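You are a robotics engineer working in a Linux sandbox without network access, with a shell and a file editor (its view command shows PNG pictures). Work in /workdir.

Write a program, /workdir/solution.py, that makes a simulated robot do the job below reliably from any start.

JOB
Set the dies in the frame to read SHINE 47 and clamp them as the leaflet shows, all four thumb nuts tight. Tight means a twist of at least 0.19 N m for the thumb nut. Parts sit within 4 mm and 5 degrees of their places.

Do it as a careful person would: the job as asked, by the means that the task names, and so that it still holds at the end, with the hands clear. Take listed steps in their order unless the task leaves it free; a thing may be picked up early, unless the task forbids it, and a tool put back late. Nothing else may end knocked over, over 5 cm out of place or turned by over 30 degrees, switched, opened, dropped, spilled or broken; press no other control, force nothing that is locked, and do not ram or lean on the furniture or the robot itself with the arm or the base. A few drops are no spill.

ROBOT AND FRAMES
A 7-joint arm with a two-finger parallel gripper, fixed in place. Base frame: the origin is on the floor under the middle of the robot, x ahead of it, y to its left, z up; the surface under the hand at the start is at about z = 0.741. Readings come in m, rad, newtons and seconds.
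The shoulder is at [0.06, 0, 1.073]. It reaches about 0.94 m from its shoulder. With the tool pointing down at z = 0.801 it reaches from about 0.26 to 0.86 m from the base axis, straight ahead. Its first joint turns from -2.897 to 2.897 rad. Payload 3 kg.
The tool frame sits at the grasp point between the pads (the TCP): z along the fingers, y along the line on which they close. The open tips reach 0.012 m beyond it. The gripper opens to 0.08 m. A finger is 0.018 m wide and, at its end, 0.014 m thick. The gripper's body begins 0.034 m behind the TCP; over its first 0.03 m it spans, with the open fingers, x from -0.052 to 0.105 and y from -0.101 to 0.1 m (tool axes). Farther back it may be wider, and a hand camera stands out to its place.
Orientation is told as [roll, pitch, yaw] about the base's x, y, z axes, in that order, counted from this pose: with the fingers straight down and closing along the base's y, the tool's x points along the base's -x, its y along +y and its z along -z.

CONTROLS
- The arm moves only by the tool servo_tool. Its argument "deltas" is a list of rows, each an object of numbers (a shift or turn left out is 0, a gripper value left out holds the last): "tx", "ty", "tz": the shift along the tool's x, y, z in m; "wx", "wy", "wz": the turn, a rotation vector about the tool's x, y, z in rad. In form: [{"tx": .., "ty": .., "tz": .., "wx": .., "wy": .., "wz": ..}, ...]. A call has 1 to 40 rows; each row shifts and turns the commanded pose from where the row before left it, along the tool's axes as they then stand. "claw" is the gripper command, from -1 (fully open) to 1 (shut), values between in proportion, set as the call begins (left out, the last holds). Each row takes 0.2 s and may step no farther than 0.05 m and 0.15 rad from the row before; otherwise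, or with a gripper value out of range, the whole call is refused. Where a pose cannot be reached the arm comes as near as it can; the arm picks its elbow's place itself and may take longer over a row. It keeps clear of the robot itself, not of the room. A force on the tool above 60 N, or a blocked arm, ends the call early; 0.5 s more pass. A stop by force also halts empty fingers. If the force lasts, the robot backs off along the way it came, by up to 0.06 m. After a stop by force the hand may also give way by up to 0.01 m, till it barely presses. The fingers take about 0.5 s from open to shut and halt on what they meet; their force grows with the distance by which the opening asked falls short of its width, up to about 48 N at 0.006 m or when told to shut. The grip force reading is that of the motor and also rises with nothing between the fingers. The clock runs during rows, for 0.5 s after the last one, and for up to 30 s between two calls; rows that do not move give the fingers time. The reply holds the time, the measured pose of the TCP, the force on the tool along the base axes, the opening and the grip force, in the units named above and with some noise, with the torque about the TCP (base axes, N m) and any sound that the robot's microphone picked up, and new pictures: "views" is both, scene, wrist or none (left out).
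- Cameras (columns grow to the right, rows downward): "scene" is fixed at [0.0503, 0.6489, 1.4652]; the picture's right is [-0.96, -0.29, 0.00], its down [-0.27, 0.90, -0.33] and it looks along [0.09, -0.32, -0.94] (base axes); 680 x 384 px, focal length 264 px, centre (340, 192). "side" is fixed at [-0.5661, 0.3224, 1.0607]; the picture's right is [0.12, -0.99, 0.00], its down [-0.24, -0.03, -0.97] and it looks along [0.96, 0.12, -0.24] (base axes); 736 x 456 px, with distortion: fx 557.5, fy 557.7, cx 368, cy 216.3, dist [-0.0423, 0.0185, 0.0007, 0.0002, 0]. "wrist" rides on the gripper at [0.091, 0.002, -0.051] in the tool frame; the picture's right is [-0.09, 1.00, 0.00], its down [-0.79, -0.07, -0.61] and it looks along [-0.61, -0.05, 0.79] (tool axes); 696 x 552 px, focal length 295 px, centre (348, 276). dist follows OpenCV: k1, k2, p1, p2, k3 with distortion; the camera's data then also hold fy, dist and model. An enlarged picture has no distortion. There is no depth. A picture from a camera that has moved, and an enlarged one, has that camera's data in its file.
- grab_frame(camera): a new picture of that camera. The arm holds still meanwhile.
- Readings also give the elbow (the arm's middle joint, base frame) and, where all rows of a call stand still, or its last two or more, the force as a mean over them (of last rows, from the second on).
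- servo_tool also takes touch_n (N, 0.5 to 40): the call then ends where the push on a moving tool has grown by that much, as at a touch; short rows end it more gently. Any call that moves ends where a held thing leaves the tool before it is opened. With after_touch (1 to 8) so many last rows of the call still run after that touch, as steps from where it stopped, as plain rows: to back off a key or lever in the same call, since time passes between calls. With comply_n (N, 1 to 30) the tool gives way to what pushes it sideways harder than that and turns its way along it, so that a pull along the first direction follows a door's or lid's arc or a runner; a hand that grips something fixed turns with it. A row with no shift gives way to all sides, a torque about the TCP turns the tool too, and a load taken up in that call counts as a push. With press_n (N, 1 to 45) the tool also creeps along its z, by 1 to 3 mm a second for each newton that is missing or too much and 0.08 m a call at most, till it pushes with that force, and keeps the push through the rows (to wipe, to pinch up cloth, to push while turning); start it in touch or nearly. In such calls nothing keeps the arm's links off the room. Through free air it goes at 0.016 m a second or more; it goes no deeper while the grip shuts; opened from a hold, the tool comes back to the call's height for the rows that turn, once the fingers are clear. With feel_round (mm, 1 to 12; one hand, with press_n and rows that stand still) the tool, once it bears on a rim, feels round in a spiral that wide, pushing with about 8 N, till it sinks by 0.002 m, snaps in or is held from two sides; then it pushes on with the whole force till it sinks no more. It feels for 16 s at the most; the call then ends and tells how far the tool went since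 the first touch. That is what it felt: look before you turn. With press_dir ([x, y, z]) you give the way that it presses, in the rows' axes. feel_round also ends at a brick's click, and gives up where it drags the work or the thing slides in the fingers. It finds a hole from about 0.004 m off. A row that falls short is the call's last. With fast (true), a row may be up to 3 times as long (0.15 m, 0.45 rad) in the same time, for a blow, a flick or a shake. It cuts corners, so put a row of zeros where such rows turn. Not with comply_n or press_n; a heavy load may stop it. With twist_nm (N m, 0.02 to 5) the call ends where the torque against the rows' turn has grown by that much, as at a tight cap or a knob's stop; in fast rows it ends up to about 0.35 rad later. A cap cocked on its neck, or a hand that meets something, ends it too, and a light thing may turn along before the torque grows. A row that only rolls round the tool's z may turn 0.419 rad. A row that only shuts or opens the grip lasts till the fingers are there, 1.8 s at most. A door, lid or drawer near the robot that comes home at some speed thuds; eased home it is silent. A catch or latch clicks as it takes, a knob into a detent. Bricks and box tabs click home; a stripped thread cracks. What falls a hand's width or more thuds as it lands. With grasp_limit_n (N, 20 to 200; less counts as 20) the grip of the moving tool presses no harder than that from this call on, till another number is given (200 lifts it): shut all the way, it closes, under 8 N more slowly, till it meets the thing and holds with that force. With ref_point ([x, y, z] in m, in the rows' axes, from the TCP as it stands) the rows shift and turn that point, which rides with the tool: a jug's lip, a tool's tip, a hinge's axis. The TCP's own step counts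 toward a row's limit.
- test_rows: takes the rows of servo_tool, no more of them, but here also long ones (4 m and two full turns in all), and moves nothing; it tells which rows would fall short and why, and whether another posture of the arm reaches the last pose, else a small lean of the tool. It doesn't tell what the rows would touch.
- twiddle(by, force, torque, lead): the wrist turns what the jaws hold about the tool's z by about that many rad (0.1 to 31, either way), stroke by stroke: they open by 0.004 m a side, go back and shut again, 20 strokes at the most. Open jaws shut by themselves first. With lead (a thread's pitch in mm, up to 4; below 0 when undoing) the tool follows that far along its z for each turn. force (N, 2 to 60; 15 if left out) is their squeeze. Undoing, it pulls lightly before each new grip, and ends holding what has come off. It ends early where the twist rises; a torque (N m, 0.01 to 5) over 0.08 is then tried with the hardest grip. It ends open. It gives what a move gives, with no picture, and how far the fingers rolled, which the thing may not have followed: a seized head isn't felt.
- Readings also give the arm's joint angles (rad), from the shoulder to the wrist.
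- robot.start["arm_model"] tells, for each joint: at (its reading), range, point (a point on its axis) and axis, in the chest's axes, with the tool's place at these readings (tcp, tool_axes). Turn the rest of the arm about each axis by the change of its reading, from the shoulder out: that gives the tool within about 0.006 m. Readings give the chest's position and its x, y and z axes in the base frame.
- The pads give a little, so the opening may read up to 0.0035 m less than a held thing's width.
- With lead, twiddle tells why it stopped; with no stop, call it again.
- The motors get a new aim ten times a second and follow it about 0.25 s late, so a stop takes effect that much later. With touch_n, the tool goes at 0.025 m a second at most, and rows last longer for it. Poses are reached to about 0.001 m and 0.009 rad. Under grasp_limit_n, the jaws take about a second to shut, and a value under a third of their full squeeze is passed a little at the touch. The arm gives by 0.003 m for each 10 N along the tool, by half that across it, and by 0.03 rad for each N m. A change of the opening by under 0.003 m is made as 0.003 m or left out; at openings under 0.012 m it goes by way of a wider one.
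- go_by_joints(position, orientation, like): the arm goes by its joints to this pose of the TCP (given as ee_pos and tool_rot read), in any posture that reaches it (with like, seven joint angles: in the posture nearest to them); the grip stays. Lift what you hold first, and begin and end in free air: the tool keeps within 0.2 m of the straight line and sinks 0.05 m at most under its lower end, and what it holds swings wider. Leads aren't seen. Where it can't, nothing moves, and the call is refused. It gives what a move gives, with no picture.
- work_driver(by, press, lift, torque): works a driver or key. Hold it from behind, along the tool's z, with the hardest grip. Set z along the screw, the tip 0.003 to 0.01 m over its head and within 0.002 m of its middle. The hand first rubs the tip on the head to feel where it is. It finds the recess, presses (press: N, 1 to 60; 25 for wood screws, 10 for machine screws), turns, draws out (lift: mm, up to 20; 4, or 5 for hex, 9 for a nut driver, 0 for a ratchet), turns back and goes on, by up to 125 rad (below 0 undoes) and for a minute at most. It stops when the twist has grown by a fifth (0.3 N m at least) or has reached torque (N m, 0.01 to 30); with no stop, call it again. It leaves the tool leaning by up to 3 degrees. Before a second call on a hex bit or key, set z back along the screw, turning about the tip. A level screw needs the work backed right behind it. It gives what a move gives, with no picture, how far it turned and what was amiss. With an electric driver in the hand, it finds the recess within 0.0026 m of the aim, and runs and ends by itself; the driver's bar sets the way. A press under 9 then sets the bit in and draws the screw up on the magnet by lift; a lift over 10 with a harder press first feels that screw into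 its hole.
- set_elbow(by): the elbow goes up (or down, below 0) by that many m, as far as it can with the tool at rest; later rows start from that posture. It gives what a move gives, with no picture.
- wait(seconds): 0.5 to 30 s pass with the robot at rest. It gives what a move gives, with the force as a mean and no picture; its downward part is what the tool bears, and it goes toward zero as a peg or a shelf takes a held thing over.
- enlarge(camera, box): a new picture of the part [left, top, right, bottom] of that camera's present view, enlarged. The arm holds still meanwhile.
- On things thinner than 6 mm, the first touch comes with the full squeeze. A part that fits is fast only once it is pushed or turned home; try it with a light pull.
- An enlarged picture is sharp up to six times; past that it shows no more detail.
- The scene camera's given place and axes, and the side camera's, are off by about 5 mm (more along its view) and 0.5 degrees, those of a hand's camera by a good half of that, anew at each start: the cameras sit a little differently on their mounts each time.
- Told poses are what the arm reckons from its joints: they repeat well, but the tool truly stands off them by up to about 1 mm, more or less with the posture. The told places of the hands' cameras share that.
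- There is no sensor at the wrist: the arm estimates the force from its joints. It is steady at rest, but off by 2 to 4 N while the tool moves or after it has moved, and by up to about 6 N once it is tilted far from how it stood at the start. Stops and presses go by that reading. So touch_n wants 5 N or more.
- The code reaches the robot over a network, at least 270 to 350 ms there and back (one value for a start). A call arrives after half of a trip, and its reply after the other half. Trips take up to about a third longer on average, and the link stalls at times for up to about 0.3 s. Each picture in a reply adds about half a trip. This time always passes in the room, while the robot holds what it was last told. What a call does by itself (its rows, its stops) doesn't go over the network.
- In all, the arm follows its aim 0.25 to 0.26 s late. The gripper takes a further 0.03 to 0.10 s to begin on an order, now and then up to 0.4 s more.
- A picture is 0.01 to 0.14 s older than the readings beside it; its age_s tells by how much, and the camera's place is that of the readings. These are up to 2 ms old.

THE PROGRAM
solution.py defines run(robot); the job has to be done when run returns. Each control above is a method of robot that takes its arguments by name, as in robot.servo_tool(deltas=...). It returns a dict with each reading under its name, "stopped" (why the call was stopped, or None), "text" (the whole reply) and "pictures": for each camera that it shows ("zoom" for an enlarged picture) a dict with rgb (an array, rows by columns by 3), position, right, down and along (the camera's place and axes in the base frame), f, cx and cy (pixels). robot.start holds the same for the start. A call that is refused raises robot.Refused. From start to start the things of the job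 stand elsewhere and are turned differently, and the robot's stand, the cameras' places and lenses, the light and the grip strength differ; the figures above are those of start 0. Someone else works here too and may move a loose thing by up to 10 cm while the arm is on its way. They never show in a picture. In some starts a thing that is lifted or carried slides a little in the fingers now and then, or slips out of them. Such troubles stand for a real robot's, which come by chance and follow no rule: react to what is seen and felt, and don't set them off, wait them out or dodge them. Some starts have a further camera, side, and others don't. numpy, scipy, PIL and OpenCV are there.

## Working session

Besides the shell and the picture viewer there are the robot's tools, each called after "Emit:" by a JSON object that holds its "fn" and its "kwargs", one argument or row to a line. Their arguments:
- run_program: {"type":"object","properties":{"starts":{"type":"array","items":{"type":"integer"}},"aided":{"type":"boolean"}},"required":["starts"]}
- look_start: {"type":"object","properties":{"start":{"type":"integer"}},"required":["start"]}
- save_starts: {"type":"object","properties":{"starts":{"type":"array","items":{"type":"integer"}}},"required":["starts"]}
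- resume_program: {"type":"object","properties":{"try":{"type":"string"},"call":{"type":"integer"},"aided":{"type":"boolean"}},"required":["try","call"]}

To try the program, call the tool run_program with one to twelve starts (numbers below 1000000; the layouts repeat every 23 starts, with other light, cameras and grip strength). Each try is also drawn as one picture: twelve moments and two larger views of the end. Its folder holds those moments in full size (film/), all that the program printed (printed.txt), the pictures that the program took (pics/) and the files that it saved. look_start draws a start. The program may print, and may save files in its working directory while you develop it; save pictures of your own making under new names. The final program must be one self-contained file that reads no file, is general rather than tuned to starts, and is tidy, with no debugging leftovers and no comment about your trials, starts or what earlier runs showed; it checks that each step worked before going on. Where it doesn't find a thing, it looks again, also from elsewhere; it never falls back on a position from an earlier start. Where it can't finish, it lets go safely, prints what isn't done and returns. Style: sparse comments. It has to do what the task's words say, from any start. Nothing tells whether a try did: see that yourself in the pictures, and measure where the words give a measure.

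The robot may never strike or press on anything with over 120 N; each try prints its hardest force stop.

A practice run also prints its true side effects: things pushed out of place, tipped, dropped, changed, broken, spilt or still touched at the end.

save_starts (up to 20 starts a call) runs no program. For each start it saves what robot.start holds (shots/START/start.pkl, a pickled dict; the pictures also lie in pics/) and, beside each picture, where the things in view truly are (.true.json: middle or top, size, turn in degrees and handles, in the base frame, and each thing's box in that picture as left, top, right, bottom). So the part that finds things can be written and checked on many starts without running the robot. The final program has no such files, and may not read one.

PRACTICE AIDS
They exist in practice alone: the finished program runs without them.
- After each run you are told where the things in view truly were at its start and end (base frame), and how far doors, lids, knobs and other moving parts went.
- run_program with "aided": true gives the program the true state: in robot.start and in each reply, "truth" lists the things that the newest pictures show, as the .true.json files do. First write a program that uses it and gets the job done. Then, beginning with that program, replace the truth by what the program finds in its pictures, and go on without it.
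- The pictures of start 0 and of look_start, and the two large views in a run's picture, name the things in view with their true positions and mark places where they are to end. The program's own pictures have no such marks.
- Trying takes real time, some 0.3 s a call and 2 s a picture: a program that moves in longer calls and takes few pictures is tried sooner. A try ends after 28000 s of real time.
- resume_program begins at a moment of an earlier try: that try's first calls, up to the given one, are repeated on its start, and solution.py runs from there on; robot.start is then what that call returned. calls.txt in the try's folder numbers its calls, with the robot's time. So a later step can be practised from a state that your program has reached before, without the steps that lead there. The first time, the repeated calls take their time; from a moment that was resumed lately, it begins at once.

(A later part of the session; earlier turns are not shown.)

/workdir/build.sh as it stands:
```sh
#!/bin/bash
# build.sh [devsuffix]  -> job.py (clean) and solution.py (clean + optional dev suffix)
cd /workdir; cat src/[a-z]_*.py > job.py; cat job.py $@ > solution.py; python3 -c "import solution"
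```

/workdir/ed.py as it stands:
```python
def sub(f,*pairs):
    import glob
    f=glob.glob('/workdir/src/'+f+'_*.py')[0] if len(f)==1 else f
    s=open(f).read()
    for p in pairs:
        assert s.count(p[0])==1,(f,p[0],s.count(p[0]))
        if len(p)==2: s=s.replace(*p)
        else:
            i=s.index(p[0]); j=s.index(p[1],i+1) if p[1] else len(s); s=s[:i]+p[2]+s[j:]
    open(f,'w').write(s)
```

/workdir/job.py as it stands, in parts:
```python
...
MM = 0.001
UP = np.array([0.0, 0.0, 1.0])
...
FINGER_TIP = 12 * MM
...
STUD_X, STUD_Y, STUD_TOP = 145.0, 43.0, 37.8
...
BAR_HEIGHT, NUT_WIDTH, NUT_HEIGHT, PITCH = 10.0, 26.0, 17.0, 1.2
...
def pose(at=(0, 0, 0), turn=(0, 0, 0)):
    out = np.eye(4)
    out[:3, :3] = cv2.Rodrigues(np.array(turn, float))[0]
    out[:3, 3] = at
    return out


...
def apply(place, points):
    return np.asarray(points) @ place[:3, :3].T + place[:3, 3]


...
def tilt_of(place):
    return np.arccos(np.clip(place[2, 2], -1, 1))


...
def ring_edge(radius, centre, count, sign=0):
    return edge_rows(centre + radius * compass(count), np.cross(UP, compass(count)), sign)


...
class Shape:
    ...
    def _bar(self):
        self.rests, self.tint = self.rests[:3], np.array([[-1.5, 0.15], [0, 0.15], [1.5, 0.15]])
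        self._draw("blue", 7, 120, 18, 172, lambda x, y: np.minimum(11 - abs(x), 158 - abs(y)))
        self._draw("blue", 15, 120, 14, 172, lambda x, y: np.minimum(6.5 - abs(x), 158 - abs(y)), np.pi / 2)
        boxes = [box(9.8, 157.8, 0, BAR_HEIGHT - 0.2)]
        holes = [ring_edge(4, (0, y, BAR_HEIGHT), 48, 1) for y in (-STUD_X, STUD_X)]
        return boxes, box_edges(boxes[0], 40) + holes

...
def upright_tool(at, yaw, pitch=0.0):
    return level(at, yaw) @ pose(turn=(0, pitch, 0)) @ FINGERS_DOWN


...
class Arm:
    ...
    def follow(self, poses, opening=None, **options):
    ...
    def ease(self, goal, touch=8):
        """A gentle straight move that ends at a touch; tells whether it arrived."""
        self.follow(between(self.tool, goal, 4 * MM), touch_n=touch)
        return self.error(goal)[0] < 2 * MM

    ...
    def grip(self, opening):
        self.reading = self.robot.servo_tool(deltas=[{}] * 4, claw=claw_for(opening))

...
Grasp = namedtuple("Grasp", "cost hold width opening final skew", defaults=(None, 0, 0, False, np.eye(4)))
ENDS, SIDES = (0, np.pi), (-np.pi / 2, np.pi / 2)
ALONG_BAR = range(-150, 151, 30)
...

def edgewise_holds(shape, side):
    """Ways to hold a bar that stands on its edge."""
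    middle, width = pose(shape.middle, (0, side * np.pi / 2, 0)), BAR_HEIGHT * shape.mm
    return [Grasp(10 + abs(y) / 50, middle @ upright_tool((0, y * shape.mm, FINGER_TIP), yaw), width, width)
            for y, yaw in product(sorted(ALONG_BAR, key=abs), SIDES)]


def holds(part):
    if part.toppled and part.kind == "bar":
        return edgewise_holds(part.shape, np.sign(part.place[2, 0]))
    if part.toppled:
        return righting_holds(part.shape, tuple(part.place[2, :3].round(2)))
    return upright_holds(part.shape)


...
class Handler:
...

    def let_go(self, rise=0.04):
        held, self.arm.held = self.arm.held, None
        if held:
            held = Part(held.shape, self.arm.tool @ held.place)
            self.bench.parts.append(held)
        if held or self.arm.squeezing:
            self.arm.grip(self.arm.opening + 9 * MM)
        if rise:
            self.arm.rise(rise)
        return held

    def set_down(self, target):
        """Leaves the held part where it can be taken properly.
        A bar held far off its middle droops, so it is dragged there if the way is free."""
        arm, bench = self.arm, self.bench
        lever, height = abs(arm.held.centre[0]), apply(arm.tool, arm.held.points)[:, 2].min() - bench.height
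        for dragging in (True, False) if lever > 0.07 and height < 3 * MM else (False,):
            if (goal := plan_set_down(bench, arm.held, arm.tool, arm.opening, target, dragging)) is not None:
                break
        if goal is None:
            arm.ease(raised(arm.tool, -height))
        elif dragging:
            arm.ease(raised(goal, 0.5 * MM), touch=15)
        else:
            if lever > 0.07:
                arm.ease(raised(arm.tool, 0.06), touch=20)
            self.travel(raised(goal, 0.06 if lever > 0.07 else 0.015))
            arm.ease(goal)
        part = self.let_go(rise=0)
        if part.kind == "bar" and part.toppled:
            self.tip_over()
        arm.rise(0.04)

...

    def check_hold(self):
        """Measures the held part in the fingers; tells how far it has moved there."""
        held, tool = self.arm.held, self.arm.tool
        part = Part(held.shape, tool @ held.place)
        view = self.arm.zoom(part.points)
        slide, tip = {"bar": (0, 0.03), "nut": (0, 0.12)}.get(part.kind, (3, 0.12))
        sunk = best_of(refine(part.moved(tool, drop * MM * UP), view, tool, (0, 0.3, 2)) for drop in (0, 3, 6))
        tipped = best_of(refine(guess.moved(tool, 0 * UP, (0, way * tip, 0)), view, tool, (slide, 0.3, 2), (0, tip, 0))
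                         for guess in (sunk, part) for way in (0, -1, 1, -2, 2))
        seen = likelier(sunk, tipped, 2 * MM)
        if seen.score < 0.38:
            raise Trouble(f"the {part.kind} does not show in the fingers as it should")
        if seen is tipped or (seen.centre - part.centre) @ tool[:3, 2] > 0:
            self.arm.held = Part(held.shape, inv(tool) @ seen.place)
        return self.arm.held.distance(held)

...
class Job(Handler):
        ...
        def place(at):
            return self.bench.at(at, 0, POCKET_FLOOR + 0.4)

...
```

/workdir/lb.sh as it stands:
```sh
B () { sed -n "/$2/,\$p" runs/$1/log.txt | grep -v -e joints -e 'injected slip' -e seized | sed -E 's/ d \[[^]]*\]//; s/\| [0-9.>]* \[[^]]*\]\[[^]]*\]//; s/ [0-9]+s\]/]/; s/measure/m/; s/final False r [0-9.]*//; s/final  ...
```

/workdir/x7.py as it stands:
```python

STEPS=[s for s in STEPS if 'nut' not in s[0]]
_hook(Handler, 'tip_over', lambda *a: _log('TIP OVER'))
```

View /workdir/v/a.png

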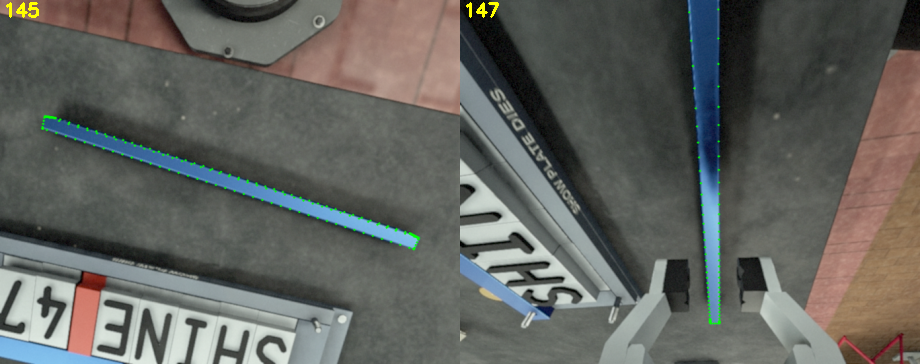

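```bash
cd /workdir && cat > e.py <<'E'
from ed import sub
sub('a',
('self.rests, self.tint = self.rests[:3], np','self.rests, self.tint = np.radians([(0, 0), (0, 90)]), np'),
('''        holes = [ring_edge(4, (0, y, BAR_HEIGHT), 48, 1) for y in (-STUD_X, STUD_X)]''',
'''        holes = [ring_edge(4, (0, y, z), 48, sign) for y in (-STUD_X, STUD_X) for z, sign in ((BAR_HEIGHT, 1), (0, -1))]'''))
sub('e',
('''def edgewise_holds''','''def holds''','''def edgewise_holds(shape):
    """Ways to hold a bar that stands on its edge."""
    middle, width = pose(shape.middle, (0, -np.pi / 2, 0)), BAR_HEIGHT * shape.mm
    return [Grasp(10 + abs(y) / 50, middle @ upright_tool((0, y * shape.mm, FINGER_TIP + 3 * MM), yaw), width, width)
            for y, yaw in product(sorted(ALONG_BAR, key=abs), SIDES)]


'''),
('edgewise_holds(part.shape, np.sign(part.place[2, 0]))','edgewise_holds(part.shape)'))
sub('g',
('''        part = self.let_go(rise=0)
        if part.kind == "bar"''','''    def check_hold''','''        if arm.held.kind == "bar" and tilt_of(arm.tool @ arm.held.place) > 1:
            self.tip_over()
        self.let_go()

    def tip_over(self):
        """Leans the held bar, which stands on its edge, away from the frame, and nudges it on till it lies flat."""
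        arm, bench = self.arm, self.bench
        tool, middle = arm.tool, apply(arm.tool, arm.held.centre)
        away = tool[:3, 1] * np.sign(tool[:3, 1] @ (middle - bench.frame.centre))
        edge = np.array([*middle[:2], bench.height]) + BAR_HEIGHT / 2 * bench.mm * away
        arc = [pose(edge, angle * np.cross(UP, away)) @ pose(-edge) @ tool for angle in np.linspace(0, 0.42, 12)]
        arm.follow(arc, touch_n=15)
        self.let_go(rise=0, spread=4.5 * MM)
        arm.ease(pose(8 * MM * away) @ arm.tool)
        arm.grip(0.03)

'''),
('''    def let_go(self, rise=0.04):''','''    def let_go(self, rise=0.04, spread=9 * MM):'''),
('''self.arm.grip(self.arm.opening + 9 * MM)''','''self.arm.grip(self.arm.opening + spread)'''))
E
python3 e.py; ./build.sh devlog.py x7.py hint.py
```

```text
(no output)
```

Emit:
{"fn": "resume_program", "kwargs": {
  "try": "032_start3",
  "call": 289,
  "aided": true
}}

```text
start 3: the program ran to its end; ended at 901 s after 131 calls; force stops 0; side effects: none; picture: runs/041_start3/film.png
truly, at the start (base frame, m): letter s die middle [0.126, 0.528, 0.753], turned 160.0 degrees; letter h die middle [0.402, 0.611, 0.753], turned -39.0 degrees; letter i die middle [0.236, 0.586, 0.753], turned 134.0 degrees; letter n die middle [0.336, 0.749, 0.753], turned 97.0 degrees; letter e die middle [0.537, 0.182, 0.753], turned 130.0 degrees; die spacer middle [0.516, 0.039, 0.753], turned 122.0 degrees; figure four die middle [0.755, 0.183, 0.753], turned -73.0 degrees; figure seven die middle [0.642, 0.173, 0.753], turned -34.0 degrees; clamp bar middle [0.392, 0.179, 0.747], turned 117.0 degrees; clamp bar middle [0.319, 0.398, 0.747], turned -61.0 degrees; thumb nut middle [0.426, 0.523, 0.751], turned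 -34.0 degrees; thumb nut middle [0.632, 0.356, 0.751], turned -77.0 degrees; thumb nut middle [0.498, 0.519, 0.751], turned 15.0 degrees; thumb nut middle [0.469, 0.481, 0.751], turned -35.0 degrees; letter f die middle [0.124, 0.683, 0.753], turned -49.0 degrees
truly, at the end (base frame, m): letter s die middle [0.376, 0.477, 0.761], turned 128.0 degrees; letter h die middle [0.396, 0.451, 0.761], turned -52.0 degrees; letter i die middle [0.417, 0.425, 0.761], turned 128.0 degrees; letter n die middle [0.437, 0.399, 0.761], turned 128.0 degrees; letter e die middle [0.458, 0.373, 0.761], turned -52.0 degrees; die spacer middle [0.474, 0.352, 0.761], turned 128.0 degrees; figure four die middle [0.493, 0.329, 0.761], turned -52.0 degrees; figure seven die middle [0.513, 0.303, 0.761], turned -52.0 degrees; clamp bar middle [0.477, 0.416, 0.763], turned 128.0 degrees; clamp bar middle [0.411, 0.364, 0.763], turned -52.0 degrees; thumb nut middle [0.426, 0.528, 0.751], turned -31.0 degrees; thumb nut middle [0.632, 0.356, 0.751], turned -77.0 degrees; thumb nut middle [0.503, 0.521, 0.751], turned 10.0 degrees; thumb nut middle [0.504, 0.493, 0.751], turned -37.0 degrees; leaflet middle [0.697, 0.614, 0.883], turned -51.0 degrees
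```

```bash
cd /workdir && . ./lb.sh; B $(ls runs | tail -1) 'checking the row' 40 130
```

```text
[59] >> Done: checking the row
[61] scan + bar[ 58.9 -86.2 10. ]t90q0.74 - 
[64] m bar [ 58. -86. 10.1] yaw 88.5 tilt 86.8 q 0.81 TAKEN
[64] grasp bar cost 10.8 [-15. -29.4 4.9] yaw 45.0 tilt 90.0
[66] m bar [ 58. -86.8 9.4] yaw 88.6 tilt 90.0 q 0.82 
[75] TIP OVER
[76] set down [ 44.4 -156.4 9.2] yaw 88.6 tilt 65.9
[80] scan + bar[ 45. -162.9 9.8]t90q0.83 - bar[ 44.4 -156.4 9.2]t66q1.00
[81] m bar [ 45.8 -162.9 9.6] yaw 87.2 tilt 90.0 q 0.48
[81] m bar [ 45.8 -162.9 9.6] yaw 87.2 tilt 90.0 q 0.47
[81] grasp bar cost 10.1 [-15. 0. 4.9] yaw 45.0 tilt 90.0
[83] m bar [ 45.8 -163.3 9.9] yaw 87.2 tilt 90.0 q 0.91
[92] TIP OVER
[93] set down [ -20.3 -155. 9.2] yaw 87.4 tilt 65.9
[95] scan + bar[ -21.2 -156. -0.4]t0q0.96 - bar[ -20.3 -155. 9.2]t66q1.00
[96] m bar [ -21.1 -156.1 0.1] yaw 87.5 tilt 0.0 q 0.95
[96] grasp bar cost 0.0 F [ 0. 0. 15.4] yaw 90.0 tilt 0.0
[100] m bar [ -20.4 -156.1 -0.3] yaw 87.4 tilt 0.0 q 0.83
[106] hold bar moved 0.0 
[109] hold bar moved 0.0 
[112] m bar [-0. 42.3 16. ] yaw 90.0 tilt 0.0 q 0.97 
[112] >> Done: laying the back bar
[115] m bar [-85.1 -95.3 0.1] yaw 81.1 tilt 0.0 q 0.80
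[115] grasp bar cost 0.0 F [ 0. 0. 15.4] yaw 90.0 tilt 0.0
[117] m bar [-84.6 -95.6 -0.1] yaw 81.1 tilt 0.0 q 0.82
[123] hold bar moved 0.0 
[126] hold bar moved 0.0 
[129] m bar [ -0.3 -41.3 16.3] yaw 90.1 tilt 0.0 q 1.00 
[129] >> Done: laying the front bar
cpu 54
```

```bash
cd /workdir && ls && wc -l src/* && cat build.sh
```

```text
base.py
build.sh
dbg.py
dev.py
devlog.py
dieposes.pkl
e.py
ed.py
ends.py
fd.py
frame0.npy
frame1.npy
frame10.npy
frame19.npy
geo1.py
geo2.py
geo3.py
geo4.py
geo5.py
hint.py
inj_bar.py
inject.py
job.py
lb.sh
lf.py
lg.sh
mkhint.py
mont.py
pics
rows.py
rp.py
runs
shots
show.py
solution.py
src
src_bak_030
src_bak_031
start0
t1.py
t10.py
t11.py
t12.py
t13.py
t14.py
t15.py
t16.py
t17.py
t18.py
t19.py
t2.py
t20.py
t21.py
t22.py
t23.py
t24.py
t3.py
t4.py
t5.py
t6.py
t7.py
t8.py
t9.py
truth.py
tw.py
v
x1.py
x2.py
x3.py
x4.py
x5.py
x6.py
x7.py
  316 src/a_geometry.py
  213 src/b_vision.py
  183 src/c_arm.py
  222 src/d_bench.py
  168 src/e_grasp.py
   65 src/f_survey.py
  420 src/g_job.py
 1587 total
#!/bin/bash
# build.sh [devsuffix]  -> job.py (clean) and solution.py (clean + optional dev suffix)
cd /workdir; cat src/[a-z]_*.py > job.py; cat job.py $@ > solution.py; python3 -c "import solution"
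```

```bash
cd /workdir && cat src/a_geometry* src/b_vision*
```

```text
"""Sets the dies to read SHINE 47 and clamps them with two bars and four thumb nuts."""
from collections import namedtuple
from contextlib import contextmanager, suppress
from functools import cache
from itertools import product
from operator import itemgetter

import cv2
import numpy as np
from numpy.linalg import inv, norm
from scipy import ndimage
from scipy.optimize import linprog
from scipy.spatial.transform import Rotation

MM = 0.001
UP = np.array([0.0, 0.0, 1.0])
FINGERS_DOWN = np.diag([-1.0, 1.0, -1.0, 1.0])
SHOULDER = np.array([0.06, 0.0, 1.073])
ROUGH_TABLE_HEIGHT = 0.741
FINGER_TIP = 12 * MM
FULL_OPENING = 80 * MM
TIGHT = 0.20

# The kit's proportions in mm; its true scale is measured on the frame.
POCKET_END, POCKET_FLOOR, RAIL_TOP = 130.5, 8.0, 16.5
STUD_X, STUD_Y, STUD_TOP = 145.0, 43.0, 37.8
DIE_WIDTH, DIE_HEIGHT, SPACER_WIDTH = 34.0, 21.0, 20.0
BAR_HEIGHT, NUT_WIDTH, NUT_HEIGHT, PITCH = 10.0, 26.0, 17.0, 1.2
GX, GY = 9.8, 21.6
HALF_S = [(GX, 15.4), (5, GY), (-5, GY), (-GX, 15.4), (-GX, 7.8), (-4.8, 2.2)]
GLYPHS = {
    "S": [HALF_S + [(-x, -y) for x, y in HALF_S[::-1]]],
    "H": [[(-GX, -GY), (-GX, GY)], [(GX, -GY), (GX, GY)], [(-GX, 0), (GX, 0)]],
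    "I": [[(0, -GY), (0, GY)], [(-6.8, GY), (6.8, GY)], [(-6.8, -GY), (6.8, -GY)]],
    "N": [[(-GX, -GY), (-GX, GY), (GX, -GY), (GX, GY)]],
    "E": [[(GX, GY), (-GX, GY), (-GX, -GY), (GX, -GY)], [(-GX, 0), (5.8, 0)]],
    "F": [[(GX, GY), (-GX, GY), (-GX, -GY)], [(-GX, 0), (5.8, 0)]],
    "4": [[(0.7, GY), (-GX, -9.7), (GX, -9.7)], [(4.9, 2.2), (4.9, -GY)]],
    "7": [[(-GX, 16.2), (-GX, GY), (GX, GY), (-3, -GY)]],
    "1": [[(-7.4, 11.5), (3, GY), (3, -GY)]],
}


class Trouble(Exception):
    """A step did not work."""


# ---------------------------------------------------------------- geometry

def pose(at=(0, 0, 0), turn=(0, 0, 0)):
    out = np.eye(4)
    out[:3, :3] = cv2.Rodrigues(np.array(turn, float))[0]
    out[:3, 3] = at
    return out


def level(at, yaw):
    return pose(at, (0, 0, yaw))


def raised(place, height):
    return pose(UP * height) @ place


def apply(place, points):
    return np.asarray(points) @ place[:3, :3].T + place[:3, 3]


def turn_of(place):
    return Rotation.from_matrix(place[:3, :3]).as_rotvec()


def yaw_of(place):
    return np.arctan2(-place[0, 1], place[1, 1])


def tilt_of(place):
    return np.arccos(np.clip(place[2, 2], -1, 1))


def wrap(angle, period=2 * np.pi):
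    return (angle + period / 2) % period - period / 2


def unit(vectors):
    return vectors / np.maximum(norm(vectors, axis=-1, keepdims=True), 1e-12)


def bearing(point):
    return np.arctan2(point[1] - SHOULDER[1], point[0] - SHOULDER[0])


def box(half_x, half_y, low, high, x=0.0, y=0.0):
    return [(x - half_x, y - half_y, low), (x + half_x, y + half_y, high)]


def skin(boxes, step):
    """Points spread over the faces of boxes."""
    points = []
    for low, high in boxes:
        axes = [np.linspace(a, b, int((b - a) / step) + 2) for a, b in zip(low, high)]
        grid = np.stack(np.meshgrid(*axes), -1).reshape(-1, 3)
        points.append(grid[((grid == low) | (grid == high)).any(1)])
    return np.vstack(points)


def gap(points, boxes):
    """Distance from each point to the nearest box, negative inside one."""
    out = np.maximum(boxes[:, None, 0] - points, points - boxes[:, None, 1])
    return (norm(np.maximum(out, 0), axis=-1) + np.minimum(out.max(-1), 0)).min(0)


def hidden(eye, points, boxes):
    along = (boxes[:, :, None] - eye) / (points - eye + 1e-12)
    enter, leave = along.min(1).max(-1), along.max(1).min(-1)
    return ((enter < leave) & (enter < 1) & (leave > 0)).any(0)


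@cache
def hand_boxes(opening):
    """Fingers, body, wrist and (last) camera, in the tool frame."""
    boxes = [box(9.5, thick / 2, -100, end, y=side * (opening / MM + thick) / 2)
             for side in (-1, 1) for thick, end in ((14, 12), (19, 0), (27, -8), (38, -18))]
    boxes += [box(21, 101, -110, -34), box(16, 35, -150, -43, x=-36),
              box(55, 55, -260, -95), box(45, 16, -130, -46, x=65)]
    return np.array(boxes) * MM


@cache
def hand_points(opening):
    return skin(hand_boxes(opening), 0.03)


# ---------------------------------------------------------------- the kit's shapes

def edge_rows(points, tangents, sign=0, facing=0.0, and_facing=UP):
    """Edge samples. They show where the eye is on the same side of both facings;
    sign tells whether it is brighter (1) or darker (-1) to the right of the tangent."""
    columns = [np.broadcast_to(c, points.shape) for c in (points, tangents, facing, and_facing)]
    return np.hstack(columns + [np.full((len(points), 1), sign)])


def line_edge(start, end, count, sign=0, facing=0.0):
    run = np.subtract(end, start)
    return edge_rows(start + np.outer((np.arange(count) + 0.5) / count, run), unit(run), sign, facing)


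def box_edges(corners, count):
    ends = np.array(list(product(*np.transpose(corners))))
    return [line_edge(a, b, count if a[2] == b[2] else 4)
            for a in ends for b in ends if (a <= b).all() and (a < b).sum() == 1]


def compass(count, offset=0.0):
    angles = (np.arange(count) + offset) * 2 * np.pi / count
    return np.column_stack([np.cos(angles), np.sin(angles), np.zeros(count)])


def ring_edge(radius, centre, count, sign=0):
    return edge_rows(centre + radius * compass(count), np.cross(UP, compass(count)), sign)


def flank_edges(radius, heights):
    return [edge_rows(radius * compass(48) + z * UP, UP, 0, compass(48, 0.5), -compass(48, -0.5))
            for z in heights]


def strokes(glyph):
    return [(np.array([*a, 0.0]), np.array([*b, 0.0]))
            for line in GLYPHS[glyph] for a, b in zip(line, line[1:])]


def stroke_distance(glyph, points):
    return np.min([norm(points - a - np.clip((points - a) @ (b - a) / norm(b - a) ** 2, 0, 1)[..., None]
                        * (b - a), axis=-1) for a, b in strokes(glyph)], axis=0)


def glyph_edges(glyph):
    spine, outward = [], []
    for a, b in strokes(glyph):
        for point in line_edge(a, b, int(norm(b - a) / 1.5))[:, :3]:
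            spine += [point, point]
            outward += [np.cross(UP, unit(b - a)), np.cross(UP, unit(a - b))]
    for corner in {corner for line in GLYPHS[glyph] for corner in line}:
        spine += [(*corner, 0.0)] * 16
        outward += list(compass(16))
    outward = np.array(outward)
    points = spine + 3 * outward
    outer = stroke_distance(glyph, points) > 2.99
    points, outward = points[outer], outward[outer]
    return [edge_rows(points + z * UP, np.cross(UP, outward), 1, side * outward)
            for z, side in ((18, 1), (DIE_HEIGHT, -1))]


Pattern = namedtuple("Pattern", "shape roll cue height turns image variants")


class Shape:
    """A kind of part: solid boxes, edges to match, the ways it can lie at one spot (yaw, and roll about its y),
    and patterns of how it looks from above. The upright ones come first."""

    CELL = 2.0
    LEANS = [*compass(4) * 0.27, (0, -0.56, 0), (0, 0.56, 0)]
    SPINS = np.outer(range(1, 6), UP * np.pi / 6)

    def __init__(self, kind, scale):
        self.kind, self.mm = kind, scale * MM
        self.period = 2 * np.pi if kind in "EF471" else np.pi
        self.rests = np.radians(list(product((0, 180)[:round(self.period / np.pi)], (0, -90, 90, 180))))
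        self.tint, self.roughness, self.patterns = np.eye(3), 0, []
        self.holes = np.multiply({"bar": [(0, -STUD_X), (0, STUD_X)], "nut": [(0, 0)]}.get(kind, []), self.mm)
        boxes, edges = getattr(self, "_die" if kind in GLYPHS else "_" + kind)()
        self.boxes = np.array(boxes) * self.mm
        self.edges = np.vstack(edges)
        self.edges[:, :3] *= self.mm
        self.points = np.vstack([skin(self.boxes, 4 * MM), self.edges[::4, :3]])
        self.middle, self.width = UP * self.points[:, 2].max() / 2, np.ptp(self.points[:, 0]) / self.mm

    def _draw(self, cue, height, turns, half_x, half_y, inside, roll=0.0, variants=()):
        """Adds a pattern; its variants are turns of the part that leave it looking much the same."""
        x, y = np.meshgrid(np.arange(-half_x, half_x + 1, self.CELL), np.arange(-half_y, half_y + 1, self.CELL))
        image = np.float32(np.tanh(inside(x, y) / 1.5))
        self.patterns.append(Pattern(self, roll, cue, height * self.mm, turns, image, variants))

    def _die(self):
        self._draw("grey", 19.5, 24, 16, 30, lambda x, y: stroke_distance(self.kind, np.dstack([x, y, 0 * x])) - 3.4,
                   variants=self.LEANS)
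        self._draw("grey", 30, 24, 22, 50, lambda x, y: np.minimum(10 - abs(x), 37 - abs(y)), np.pi / 2)
        self._draw("grey", 21, 24, 26, 50, lambda x, y: np.minimum(17 - abs(x), 40 - abs(y)), np.pi)
        boxes = [box(DIE_WIDTH / 2, 40, 0, 8), box(16.9, 31, 8, 18)]
        return boxes, box_edges(box(DIE_WIDTH / 2, 40, 0.6, 8), 18) + box_edges(boxes[1], 18) + glyph_edges(self.kind)

    def _spacer(self):
        self.tint = np.array([[2, 0.15], [-1, 0.15], [-1, 0.15]])
        self._draw("red", 11, 24, 22, 60, lambda x, y: np.minimum(12 - abs(x), 40 - abs(y)), variants=self.LEANS)
        boxes = [box(SPACER_WIDTH / 2, 40, 0, 8), box(9.9, 31, 8, 20.8)]
        return boxes, box_edges(box(SPACER_WIDTH / 2, 40, 0.6, 8), 20) + box_edges(boxes[1], 20)

    def _bar(self):
        self.rests, self.tint = np.radians([(0, 0), (0, 90)]), np.array([[-1.5, 0.15], [0, 0.15], [1.5, 0.15]])
        self._draw("blue", 7, 120, 18, 172, lambda x, y: np.minimum(11 - abs(x), 158 - abs(y)))
        self._draw("blue", 15, 120, 14, 172, lambda x, y: np.minimum(6.5 - abs(x), 158 - abs(y)), np.pi / 2)
        boxes = [box(9.8, 157.8, 0, BAR_HEIGHT - 0.2)]
        holes = [ring_edge(4, (0, y, z), 48, sign) for y in (-STUD_X, STUD_X) for z, sign in ((BAR_HEIGHT, 1), (0, -1))]
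        return boxes, box_edges(boxes[0], 40) + holes

    def _nut(self):
        self.rests, self.roughness = np.radians([(0, 0), (0, 180), *product(range(0, 360, 30), (55, 90))]), 2.5
        self._draw("brass", NUT_HEIGHT, 1, 18, 18, lambda x, y: 5 - abs(np.hypot(x, y) - 8.3))
        self._draw("yellow", 13, 1, 22, 22, lambda x, y: 12 - np.hypot(x, y), np.pi / 2, self.SPINS)
        boxes = [box(x, y, 7, NUT_HEIGHT) for x, y in ((12.5, 3.3), (11.2, 6.4), (9.1, 9.1), (6.4, 11.2), (3.3, 12.5))]
        rings = [ring_edge(12.9, z * UP, 48) for z in (7, NUT_HEIGHT)]
        rings += [ring_edge(7, 0 * UP, 32), ring_edge(3.3, NUT_HEIGHT * UP, 24, 1), ring_edge(3.3, 0 * UP, 24, -1)]
        return boxes + [box(5, 5, 0, 7)], rings + flank_edges(13.1, range(8, 17, 2)) + flank_edges(7, (2, 4, 6))

    def _frame(self):
        boxes, edges = [box(178, 55, 0, POCKET_FLOOR)], []
        for s in (-1, 1):
            boxes += [box(160, 7.25, 8, RAIL_TOP, y=s * 47.75), box(14.5, 55, 8, RAIL_TOP, x=s * 145.8)]
            boxes += [box(3, 3, RAIL_TOP, STUD_TOP, s * STUD_X, y) for y in (-STUD_Y, STUD_Y)]
            edges += [line_edge((s * 140, s * 55, RAIL_TOP), (-s * 140, s * 55, RAIL_TOP), 50, -1),
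                      line_edge((s * 178, -s * 40, 8), (s * 178, s * 40, 8), 20, -1, (s, 0, 1.5)),
                      line_edge((s * 130.8, s * 36, 15), (s * 130.8, -s * 36, 15), 20, -1, (-s, 0, 0.3))]
        return boxes, edges

    def lying(self, plane, roll=0.0):
        """A part that lies on a plane, with its middle over the plane's origin."""
        rolled = pose(turn=(0, roll, 0)) @ pose(-self.middle)
        return Part(self, plane @ raised(rolled, -apply(rolled, self.points)[:, 2].min()))


class Part:
    def __init__(self, shape, place, score=1.0):
        self.shape, self.kind, self.place, self.score = shape, shape.kind, place, score
        self.fixed = False

    @property
    def centre(self):
        return apply(self.place, self.shape.middle)

    @property
    def points(self):
        return apply(self.place, self.shape.points)

    @property
    def toppled(self):
        return tilt_of(self.place) > 0.6

    def moved(self, axes, shift, turn=(0, 0, 0), score=1.0):
        """The part shifted, and turned about its middle, in the axes of a pose."""
        shift, turn = axes[:3, :3] @ shift, axes[:3, :3] @ turn
        return Part(self.shape, pose(self.centre + shift, turn) @ pose(-self.centre) @ self.place, score)

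    def settled(self):
        """The part as it comes to rest on the face that is nearest to level."""
        ground, top = np.array([*self.centre[:2], self.points[:, 2].min()]), self.place[:3, 2]
        yaw = np.arctan2(top[1], top[0]) if self.kind == "nut" else yaw_of(self.place)
        return max((self.shape.lying(level(ground, yaw), roll) for _, roll in self.shape.rests),
                   key=lambda part: part.place[:3, 2] @ top)

    def distance(self, other):
        return norm(self.points - other.points, axis=1).max()

    def off_holes(self, points):
        """The points that are not in line with one of the part's holes."""
        for hole in self.shape.holes:
            points = points[norm(apply(inv(self.place), points)[:, :2] - hole, axis=1) > 7 * MM]
        return points

    def overlaps(self, other):
        if self.kind == other.kind == "bar" and abs(wrap(yaw_of(self.place) - yaw_of(other.place), np.pi)) > 0.1:
            return False
        return min(gap(apply(inv(a.place), [b.centre]), a.shape.boxes)[0]
                   for a, b in ((self, other), (other, self))) < 3 * MM


# ---------------------------------------------------------------- vision

Edges = namedtuple("Edges", "points pixels across step rising own")

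# How far edges are sought (mm), round by round.
WIDE, CLOSE = (4, 3, 2, 1.5), (1.8, 1.2, 0.8, 0.7)


class View:
    """A picture of the wrist camera, with the hand as it then stood."""

    def __init__(self, picture, tool, opening, correction):
        self.rgb = picture["rgb"].astype(np.float32)
        self.size = np.array(self.rgb.shape[1::-1])
        self.focal = picture["f"]
        self.lens = np.array([[self.focal, 0, picture["cx"] - 0.5], [0, self.focal, picture["cy"] - 0.5], [0, 0, 1]])
        axes = np.column_stack([picture["right"], picture["down"], picture["along"]])
        self.camera = pose(picture["position"], turn_of(axes)) @ correction
        self.tool = tool
        self.hand = hand_boxes(opening)[:-1]
        self.screens = []

    def pixels(self, points):
        """Projects points given in the camera's frame."""
        return (points @ self.lens[:2].T) / np.maximum(points[..., 2:], 1e-3)

    def shows(self, points):
        pixels, mount = self.pixels(points), inv(self.tool) @ self.camera
        inside = (points[:, 2] > 0.02) & (pixels > 6).all(1) & (pixels < self.size - 7).all(1)
        return inside & ~hidden(mount[:3, 3], apply(mount, points), self.hand)

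    def shows_all(self, part):
        return self.shows(apply(inv(self.camera), part.points[::5])).mean() > 0.97

    def from_above(self, image, plane, cell, count):
        """The image as it falls on a square grid about the plane's origin, and that grid's pose."""
        grid = plane @ np.diag([cell, cell, 1, 1]) @ pose((-(count // 2), -(count // 2), 0))
        mapping = self.lens @ (inv(self.camera) @ grid)[:3, [0, 1, 3]]
        blur = max(0.3 * cell * self.focal / norm(plane[:3, 3] - self.camera[:3, 3]), 0.3)
        return cv2.warpPerspective(cv2.GaussianBlur(image, (0, 0), blur), mapping, (count, count),
                                   flags=cv2.WARP_INVERSE_MAP | cv2.INTER_LINEAR), grid

    def cue(self, name):
        logs = np.log(self.rgb + 12)
        tints = (logs - logs[..., 1:2])[::4, ::4].reshape(-1, 3)
        cast = np.median(tints[np.argsort(norm(tints, axis=1))[:len(tints) // 2]], axis=0)
        red, green, blue = cv2.split(logs - cast)
        if name == "red":
            return np.clip(red - green - np.maximum(green - blue, 0) / 2, 0.15, 0.5) - 0.15
        if name == "blue":
            return np.clip(blue - red, 0.3, 0.65) - 0.3
        if name == "yellow":
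            return np.clip(np.minimum(red, green + 0.2) - blue, 0.3, 0.8) - 0.3
        return {"grey": green, "brass": red, "warm": np.minimum(red, green) - blue}[name]

    def looks_brassy(self, part):
        pixels = self.pixels(apply(inv(self.camera), part.points))
        return np.percentile(sample(self.cue("warm"), pixels[None]), 70) > 0.06

    def outline(self, shape, seen):
        """The shape's edge samples that show when it stands at `seen` in the camera's frame."""
        points, tangents, facing, and_facing, signs = np.hsplit(shape.edges, [3, 6, 9, 12])
        eye = inv(seen)[:3, 3]
        keep = ((eye - points) * facing).sum(1) * ((eye - points) * and_facing).sum(1) >= 0
        keep &= ~hidden(eye, points, shape.boxes + [[0.15 * MM], [-0.15 * MM]]) & self.shows(apply(seen, points))
        for part in self.screens:
            local = inv(part.place) @ self.camera @ seen
            keep &= ~hidden(apply(local, eye), apply(local, points), part.shape.boxes + [[0.4 * MM], [-0.4 * MM]])
        points = points[keep]
        pixels = self.pixels(apply(seen, points))
        along = unit(self.pixels(apply(seen, points + 1e-4 * tangents[keep])) - pixels)
        return points, pixels, along, signs[keep]

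    def find_edges(self, shape, seen, reach):
        """Looks across each edge sample, up to `reach` metres, for the picture's edge.
        The edge is the sample's own unless a parallel sample lies nearer to it."""
        points, pixels, along, signs = self.outline(shape, seen)
        across = along[:, ::-1] * (-1, 1)
        scale = self.focal / apply(seen, points)[:, 2]
        step = np.maximum(reach * scale / 8, 0.4)
        if not len(points):
            return Edges(points, pixels, across, step, step, step > 0)
        line = pixels[:, None] + np.arange(-12, 13)[:, None] * (across * step[:, None])[:, None]
        profile = np.mean([sample(self.rgb, line + k * along[:, None]) for k in range(-2, 3)], axis=0)
        slope = ndimage.gaussian_filter1d(profile @ shape.tint, 1.4, axis=1, order=1)[:, 3:-3]
        strength = norm(slope, axis=2) * (slope.sum(2) * signs >= 0)
        before, here, after = strength[:, :-2], strength[:, 1:-1], strength[:, 2:]
        peaks = here * (here >= before) * (here >= after)
        best = np.arange(len(points)), (peaks * np.exp(-(np.arange(-8, 9) / 8) ** 2)).argmax(1)
        offset = best[1] - 8 + 0.5 * (before - after)[best] / np.minimum((before + after - 2 * here)[best], -1e-6)
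        found = pixels + (np.clip(offset, -9, 9) * step)[:, None] * across
        lengthwise, crosswise = (abs(found @ axis.T - (pixels * axis).sum(1)) for axis in (along, across))
        rivals = ((abs(along @ along.T) > 0.95) & (lengthwise < 4.5 * MM * scale)
                  & (crosswise < np.diag(crosswise)[:, None] - 0.5))
        rising = np.sign(slope[:, 1:-1].sum(2)[best]) * (peaks[best] > 1.8)
        return Edges(points, found, across, step, rising, (signs[:, 0] != 0) | ~rivals.any(1))

    def misses(self, edges, seen, bloom):
        """How far the samples lie off their edges, in steps; bright areas swell by `bloom` pixels."""
        offsets = ((self.pixels(apply(seen, edges.points)) - edges.pixels) * edges.across).sum(1)
        return ((offsets - bloom * edges.rising) / edges.step)[edges.rising != 0]


def sample(image, pixels):
    return cv2.remap(image, pixels.astype(np.float32), None, cv2.INTER_CUBIC, borderMode=cv2.BORDER_REPLICATE)


def fit(shape, views, model, spread, reaches):
    """Adjusts the model's numbers till the shape's edges lie on those of the pictures.
    Gives the numbers and the share of the edges that agree."""
    values, nudges = np.zeros(len(spread) + 1), np.eye(len(spread) + 1)

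    def misses(trial):
        return np.concatenate([view.misses(edges, seen, 0.4 * trial[-1])
                               for view, edges, seen in zip(views, found, model(trial[:-1] * spread))])

    for reach in reaches:
        found = [view.find_edges(shape, seen, max(reach, shape.roughness) * MM)
                 for view, seen in zip(views, model(values[:-1] * spread))]
        miss, own = misses(values), np.concatenate([edges.own[edges.rising != 0] for edges in found])
        if len(miss) < 12:
            return values[:-1] * spread, 0.0
        slopes = np.array([misses(values + 1e-3 * nudge) - miss for nudge in nudges]) * 1e3
        for softness in (4, 3, 2, 1.5, 1.5):
            weighted = 0.3 * own * slopes / (1 + (miss / softness) ** 2)
            values = values - np.linalg.solve(weighted @ slopes.T + nudges, weighted @ miss + values)
            miss = misses(values)
    samples = sum(len(edges.points) for edges in found) - (~own).sum()
    return values[:-1] * spread, (own & (abs(miss) < 2.5)).sum() / max(samples, 1)


def refine(part, view, axes, shift, turn=(0, 0, 0), reaches=CLOSE):
    """The part moved onto its edges; shift (mm) and turn (rad) tell how freely, along the given axes."""
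    def model(values):
        return [inv(view.camera) @ part.moved(axes, values[:3], values[3:]).place]

    values, score = fit(part.shape, [view], model, [*np.multiply(shift, MM), *turn], reaches)
    return part.moved(axes, values[:3], values[3:], score)


def best_of(parts):
    """The part that fits best; the first is the expected one and wins a near tie."""
    parts = list(parts)
    return max(parts, key=lambda part: part.score + 0.08 * (part is parts[0]))


def likelier(usual, unusual, apart):
    """The usual pose of a part, unless one well apart from it fits far better."""
    return unusual if unusual.distance(usual) > apart and 0.78 * unusual.score > usual.score else usual


def match_patterns(view, patterns, plane, radius, least):
    """Parts whose pattern shows about the origin of the plane that they lie on."""
    first, hits = patterns[0], []
    image, cell = view.cue(first.cue), Shape.CELL * first.shape.mm
    count = 2 * int(radius / cell + max(first.image.shape) / 2) + 1
    grain = np.random.default_rng(0).normal(0, 0.03, (count, count)).astype(np.float32)
    for yaw in np.arange(first.turns) * np.pi / first.turns:
        top, grid = view.from_above(image, plane @ level(first.height * UP, yaw), cell, count)
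        for pattern in patterns:
            for flip in range(round(pattern.shape.period / np.pi)):
                scores = cv2.matchTemplate(top + grain, np.rot90(pattern.image, 2 * flip), cv2.TM_CCOEFF_NORMED)
                peaks = (scores > least) & (scores == cv2.dilate(scores, np.ones((9, 9))))
                for spot in np.argwhere(peaks):
                    row, column = spot + np.array(pattern.image.shape) // 2
                    ground = apply(inv(plane) @ grid, (column, row, -first.height))
                    hits.append(pattern.shape.lying(plane @ level(ground, yaw + flip * np.pi), pattern.roll))
                    hits[-1].score = scores[tuple(spot)]
    return distinct(hits)


def distinct(parts):
    kept = []
    for part in sorted(parts, key=lambda p: -p.score):
        if not any(other.overlaps(part) for other in kept):
            kept.append(part)
    return kept


def disc(size):
    return cv2.getStructuringElement(cv2.MORPH_ELLIPSE, (size, size))


def frame_candidates(view, centre):
    """Bright oblongs of the frame's proportions, as (pose, scale), the likeliest first."""
    cell, found = 3 * MM, []
    top, grid = view.from_above(view.rgb[..., 1], pose(centre + RAIL_TOP * MM * UP), cell, 361)
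    top = cv2.morphologyEx(cv2.morphologyEx(top, cv2.MORPH_CLOSE, disc(7)), cv2.MORPH_OPEN, disc(29))
    for threshold in np.geomspace(30, 220, 22):
        for contour in cv2.findContours(np.uint8(top > threshold), cv2.RETR_LIST, cv2.CHAIN_APPROX_SIMPLE)[0]:
            middle, sides, angle = cv2.minAreaRect(contour)
            length, width = max(sides) * cell, min(sides) * cell
            if 0.28 < length < 0.45 and 0.09 < width < 0.16:
                at = apply(grid, (*middle, -RAIL_TOP * MM))
                across = bearing(at) - np.pi / 2
                yaw = across + wrap(np.radians(angle + 90 * (sides[0] < sides[1])) - across, np.pi)
                score = cv2.contourArea(contour) / np.prod(sides) - abs(np.log(length / width / 3.15))
                found.append((score, level(at, yaw), length / 0.358))
    return [entry[1:] for entry in sorted(found, key=lambda entry: -entry[0])[:6]]


def fit_frame(views, place, scale, reaches, free_mount=False):
    """The frame and, from varied views, the error in the camera's told mounting."""
    def model(values):
        frame = place @ level(values[:3], values[3]) @ np.diag([1 + values[4]] * 3 + [1])
        return [inv(view.camera @ pose(values[5:8], values[8:])) @ frame for view in views]

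    mounting = np.array([0.003] * 3 + [0.005] * 3) * (1 if free_mount else 1e-3)
    values, score = fit(Shape("frame", scale), views, model, [0.02, 0.02, 0.008, 0.1, 0.06, *mounting], reaches)
    frame = Part(Shape("frame", scale * (1 + values[4])), place @ level(values[:3], values[3]), score)
    return frame, pose(values[5:8], values[8:])
```

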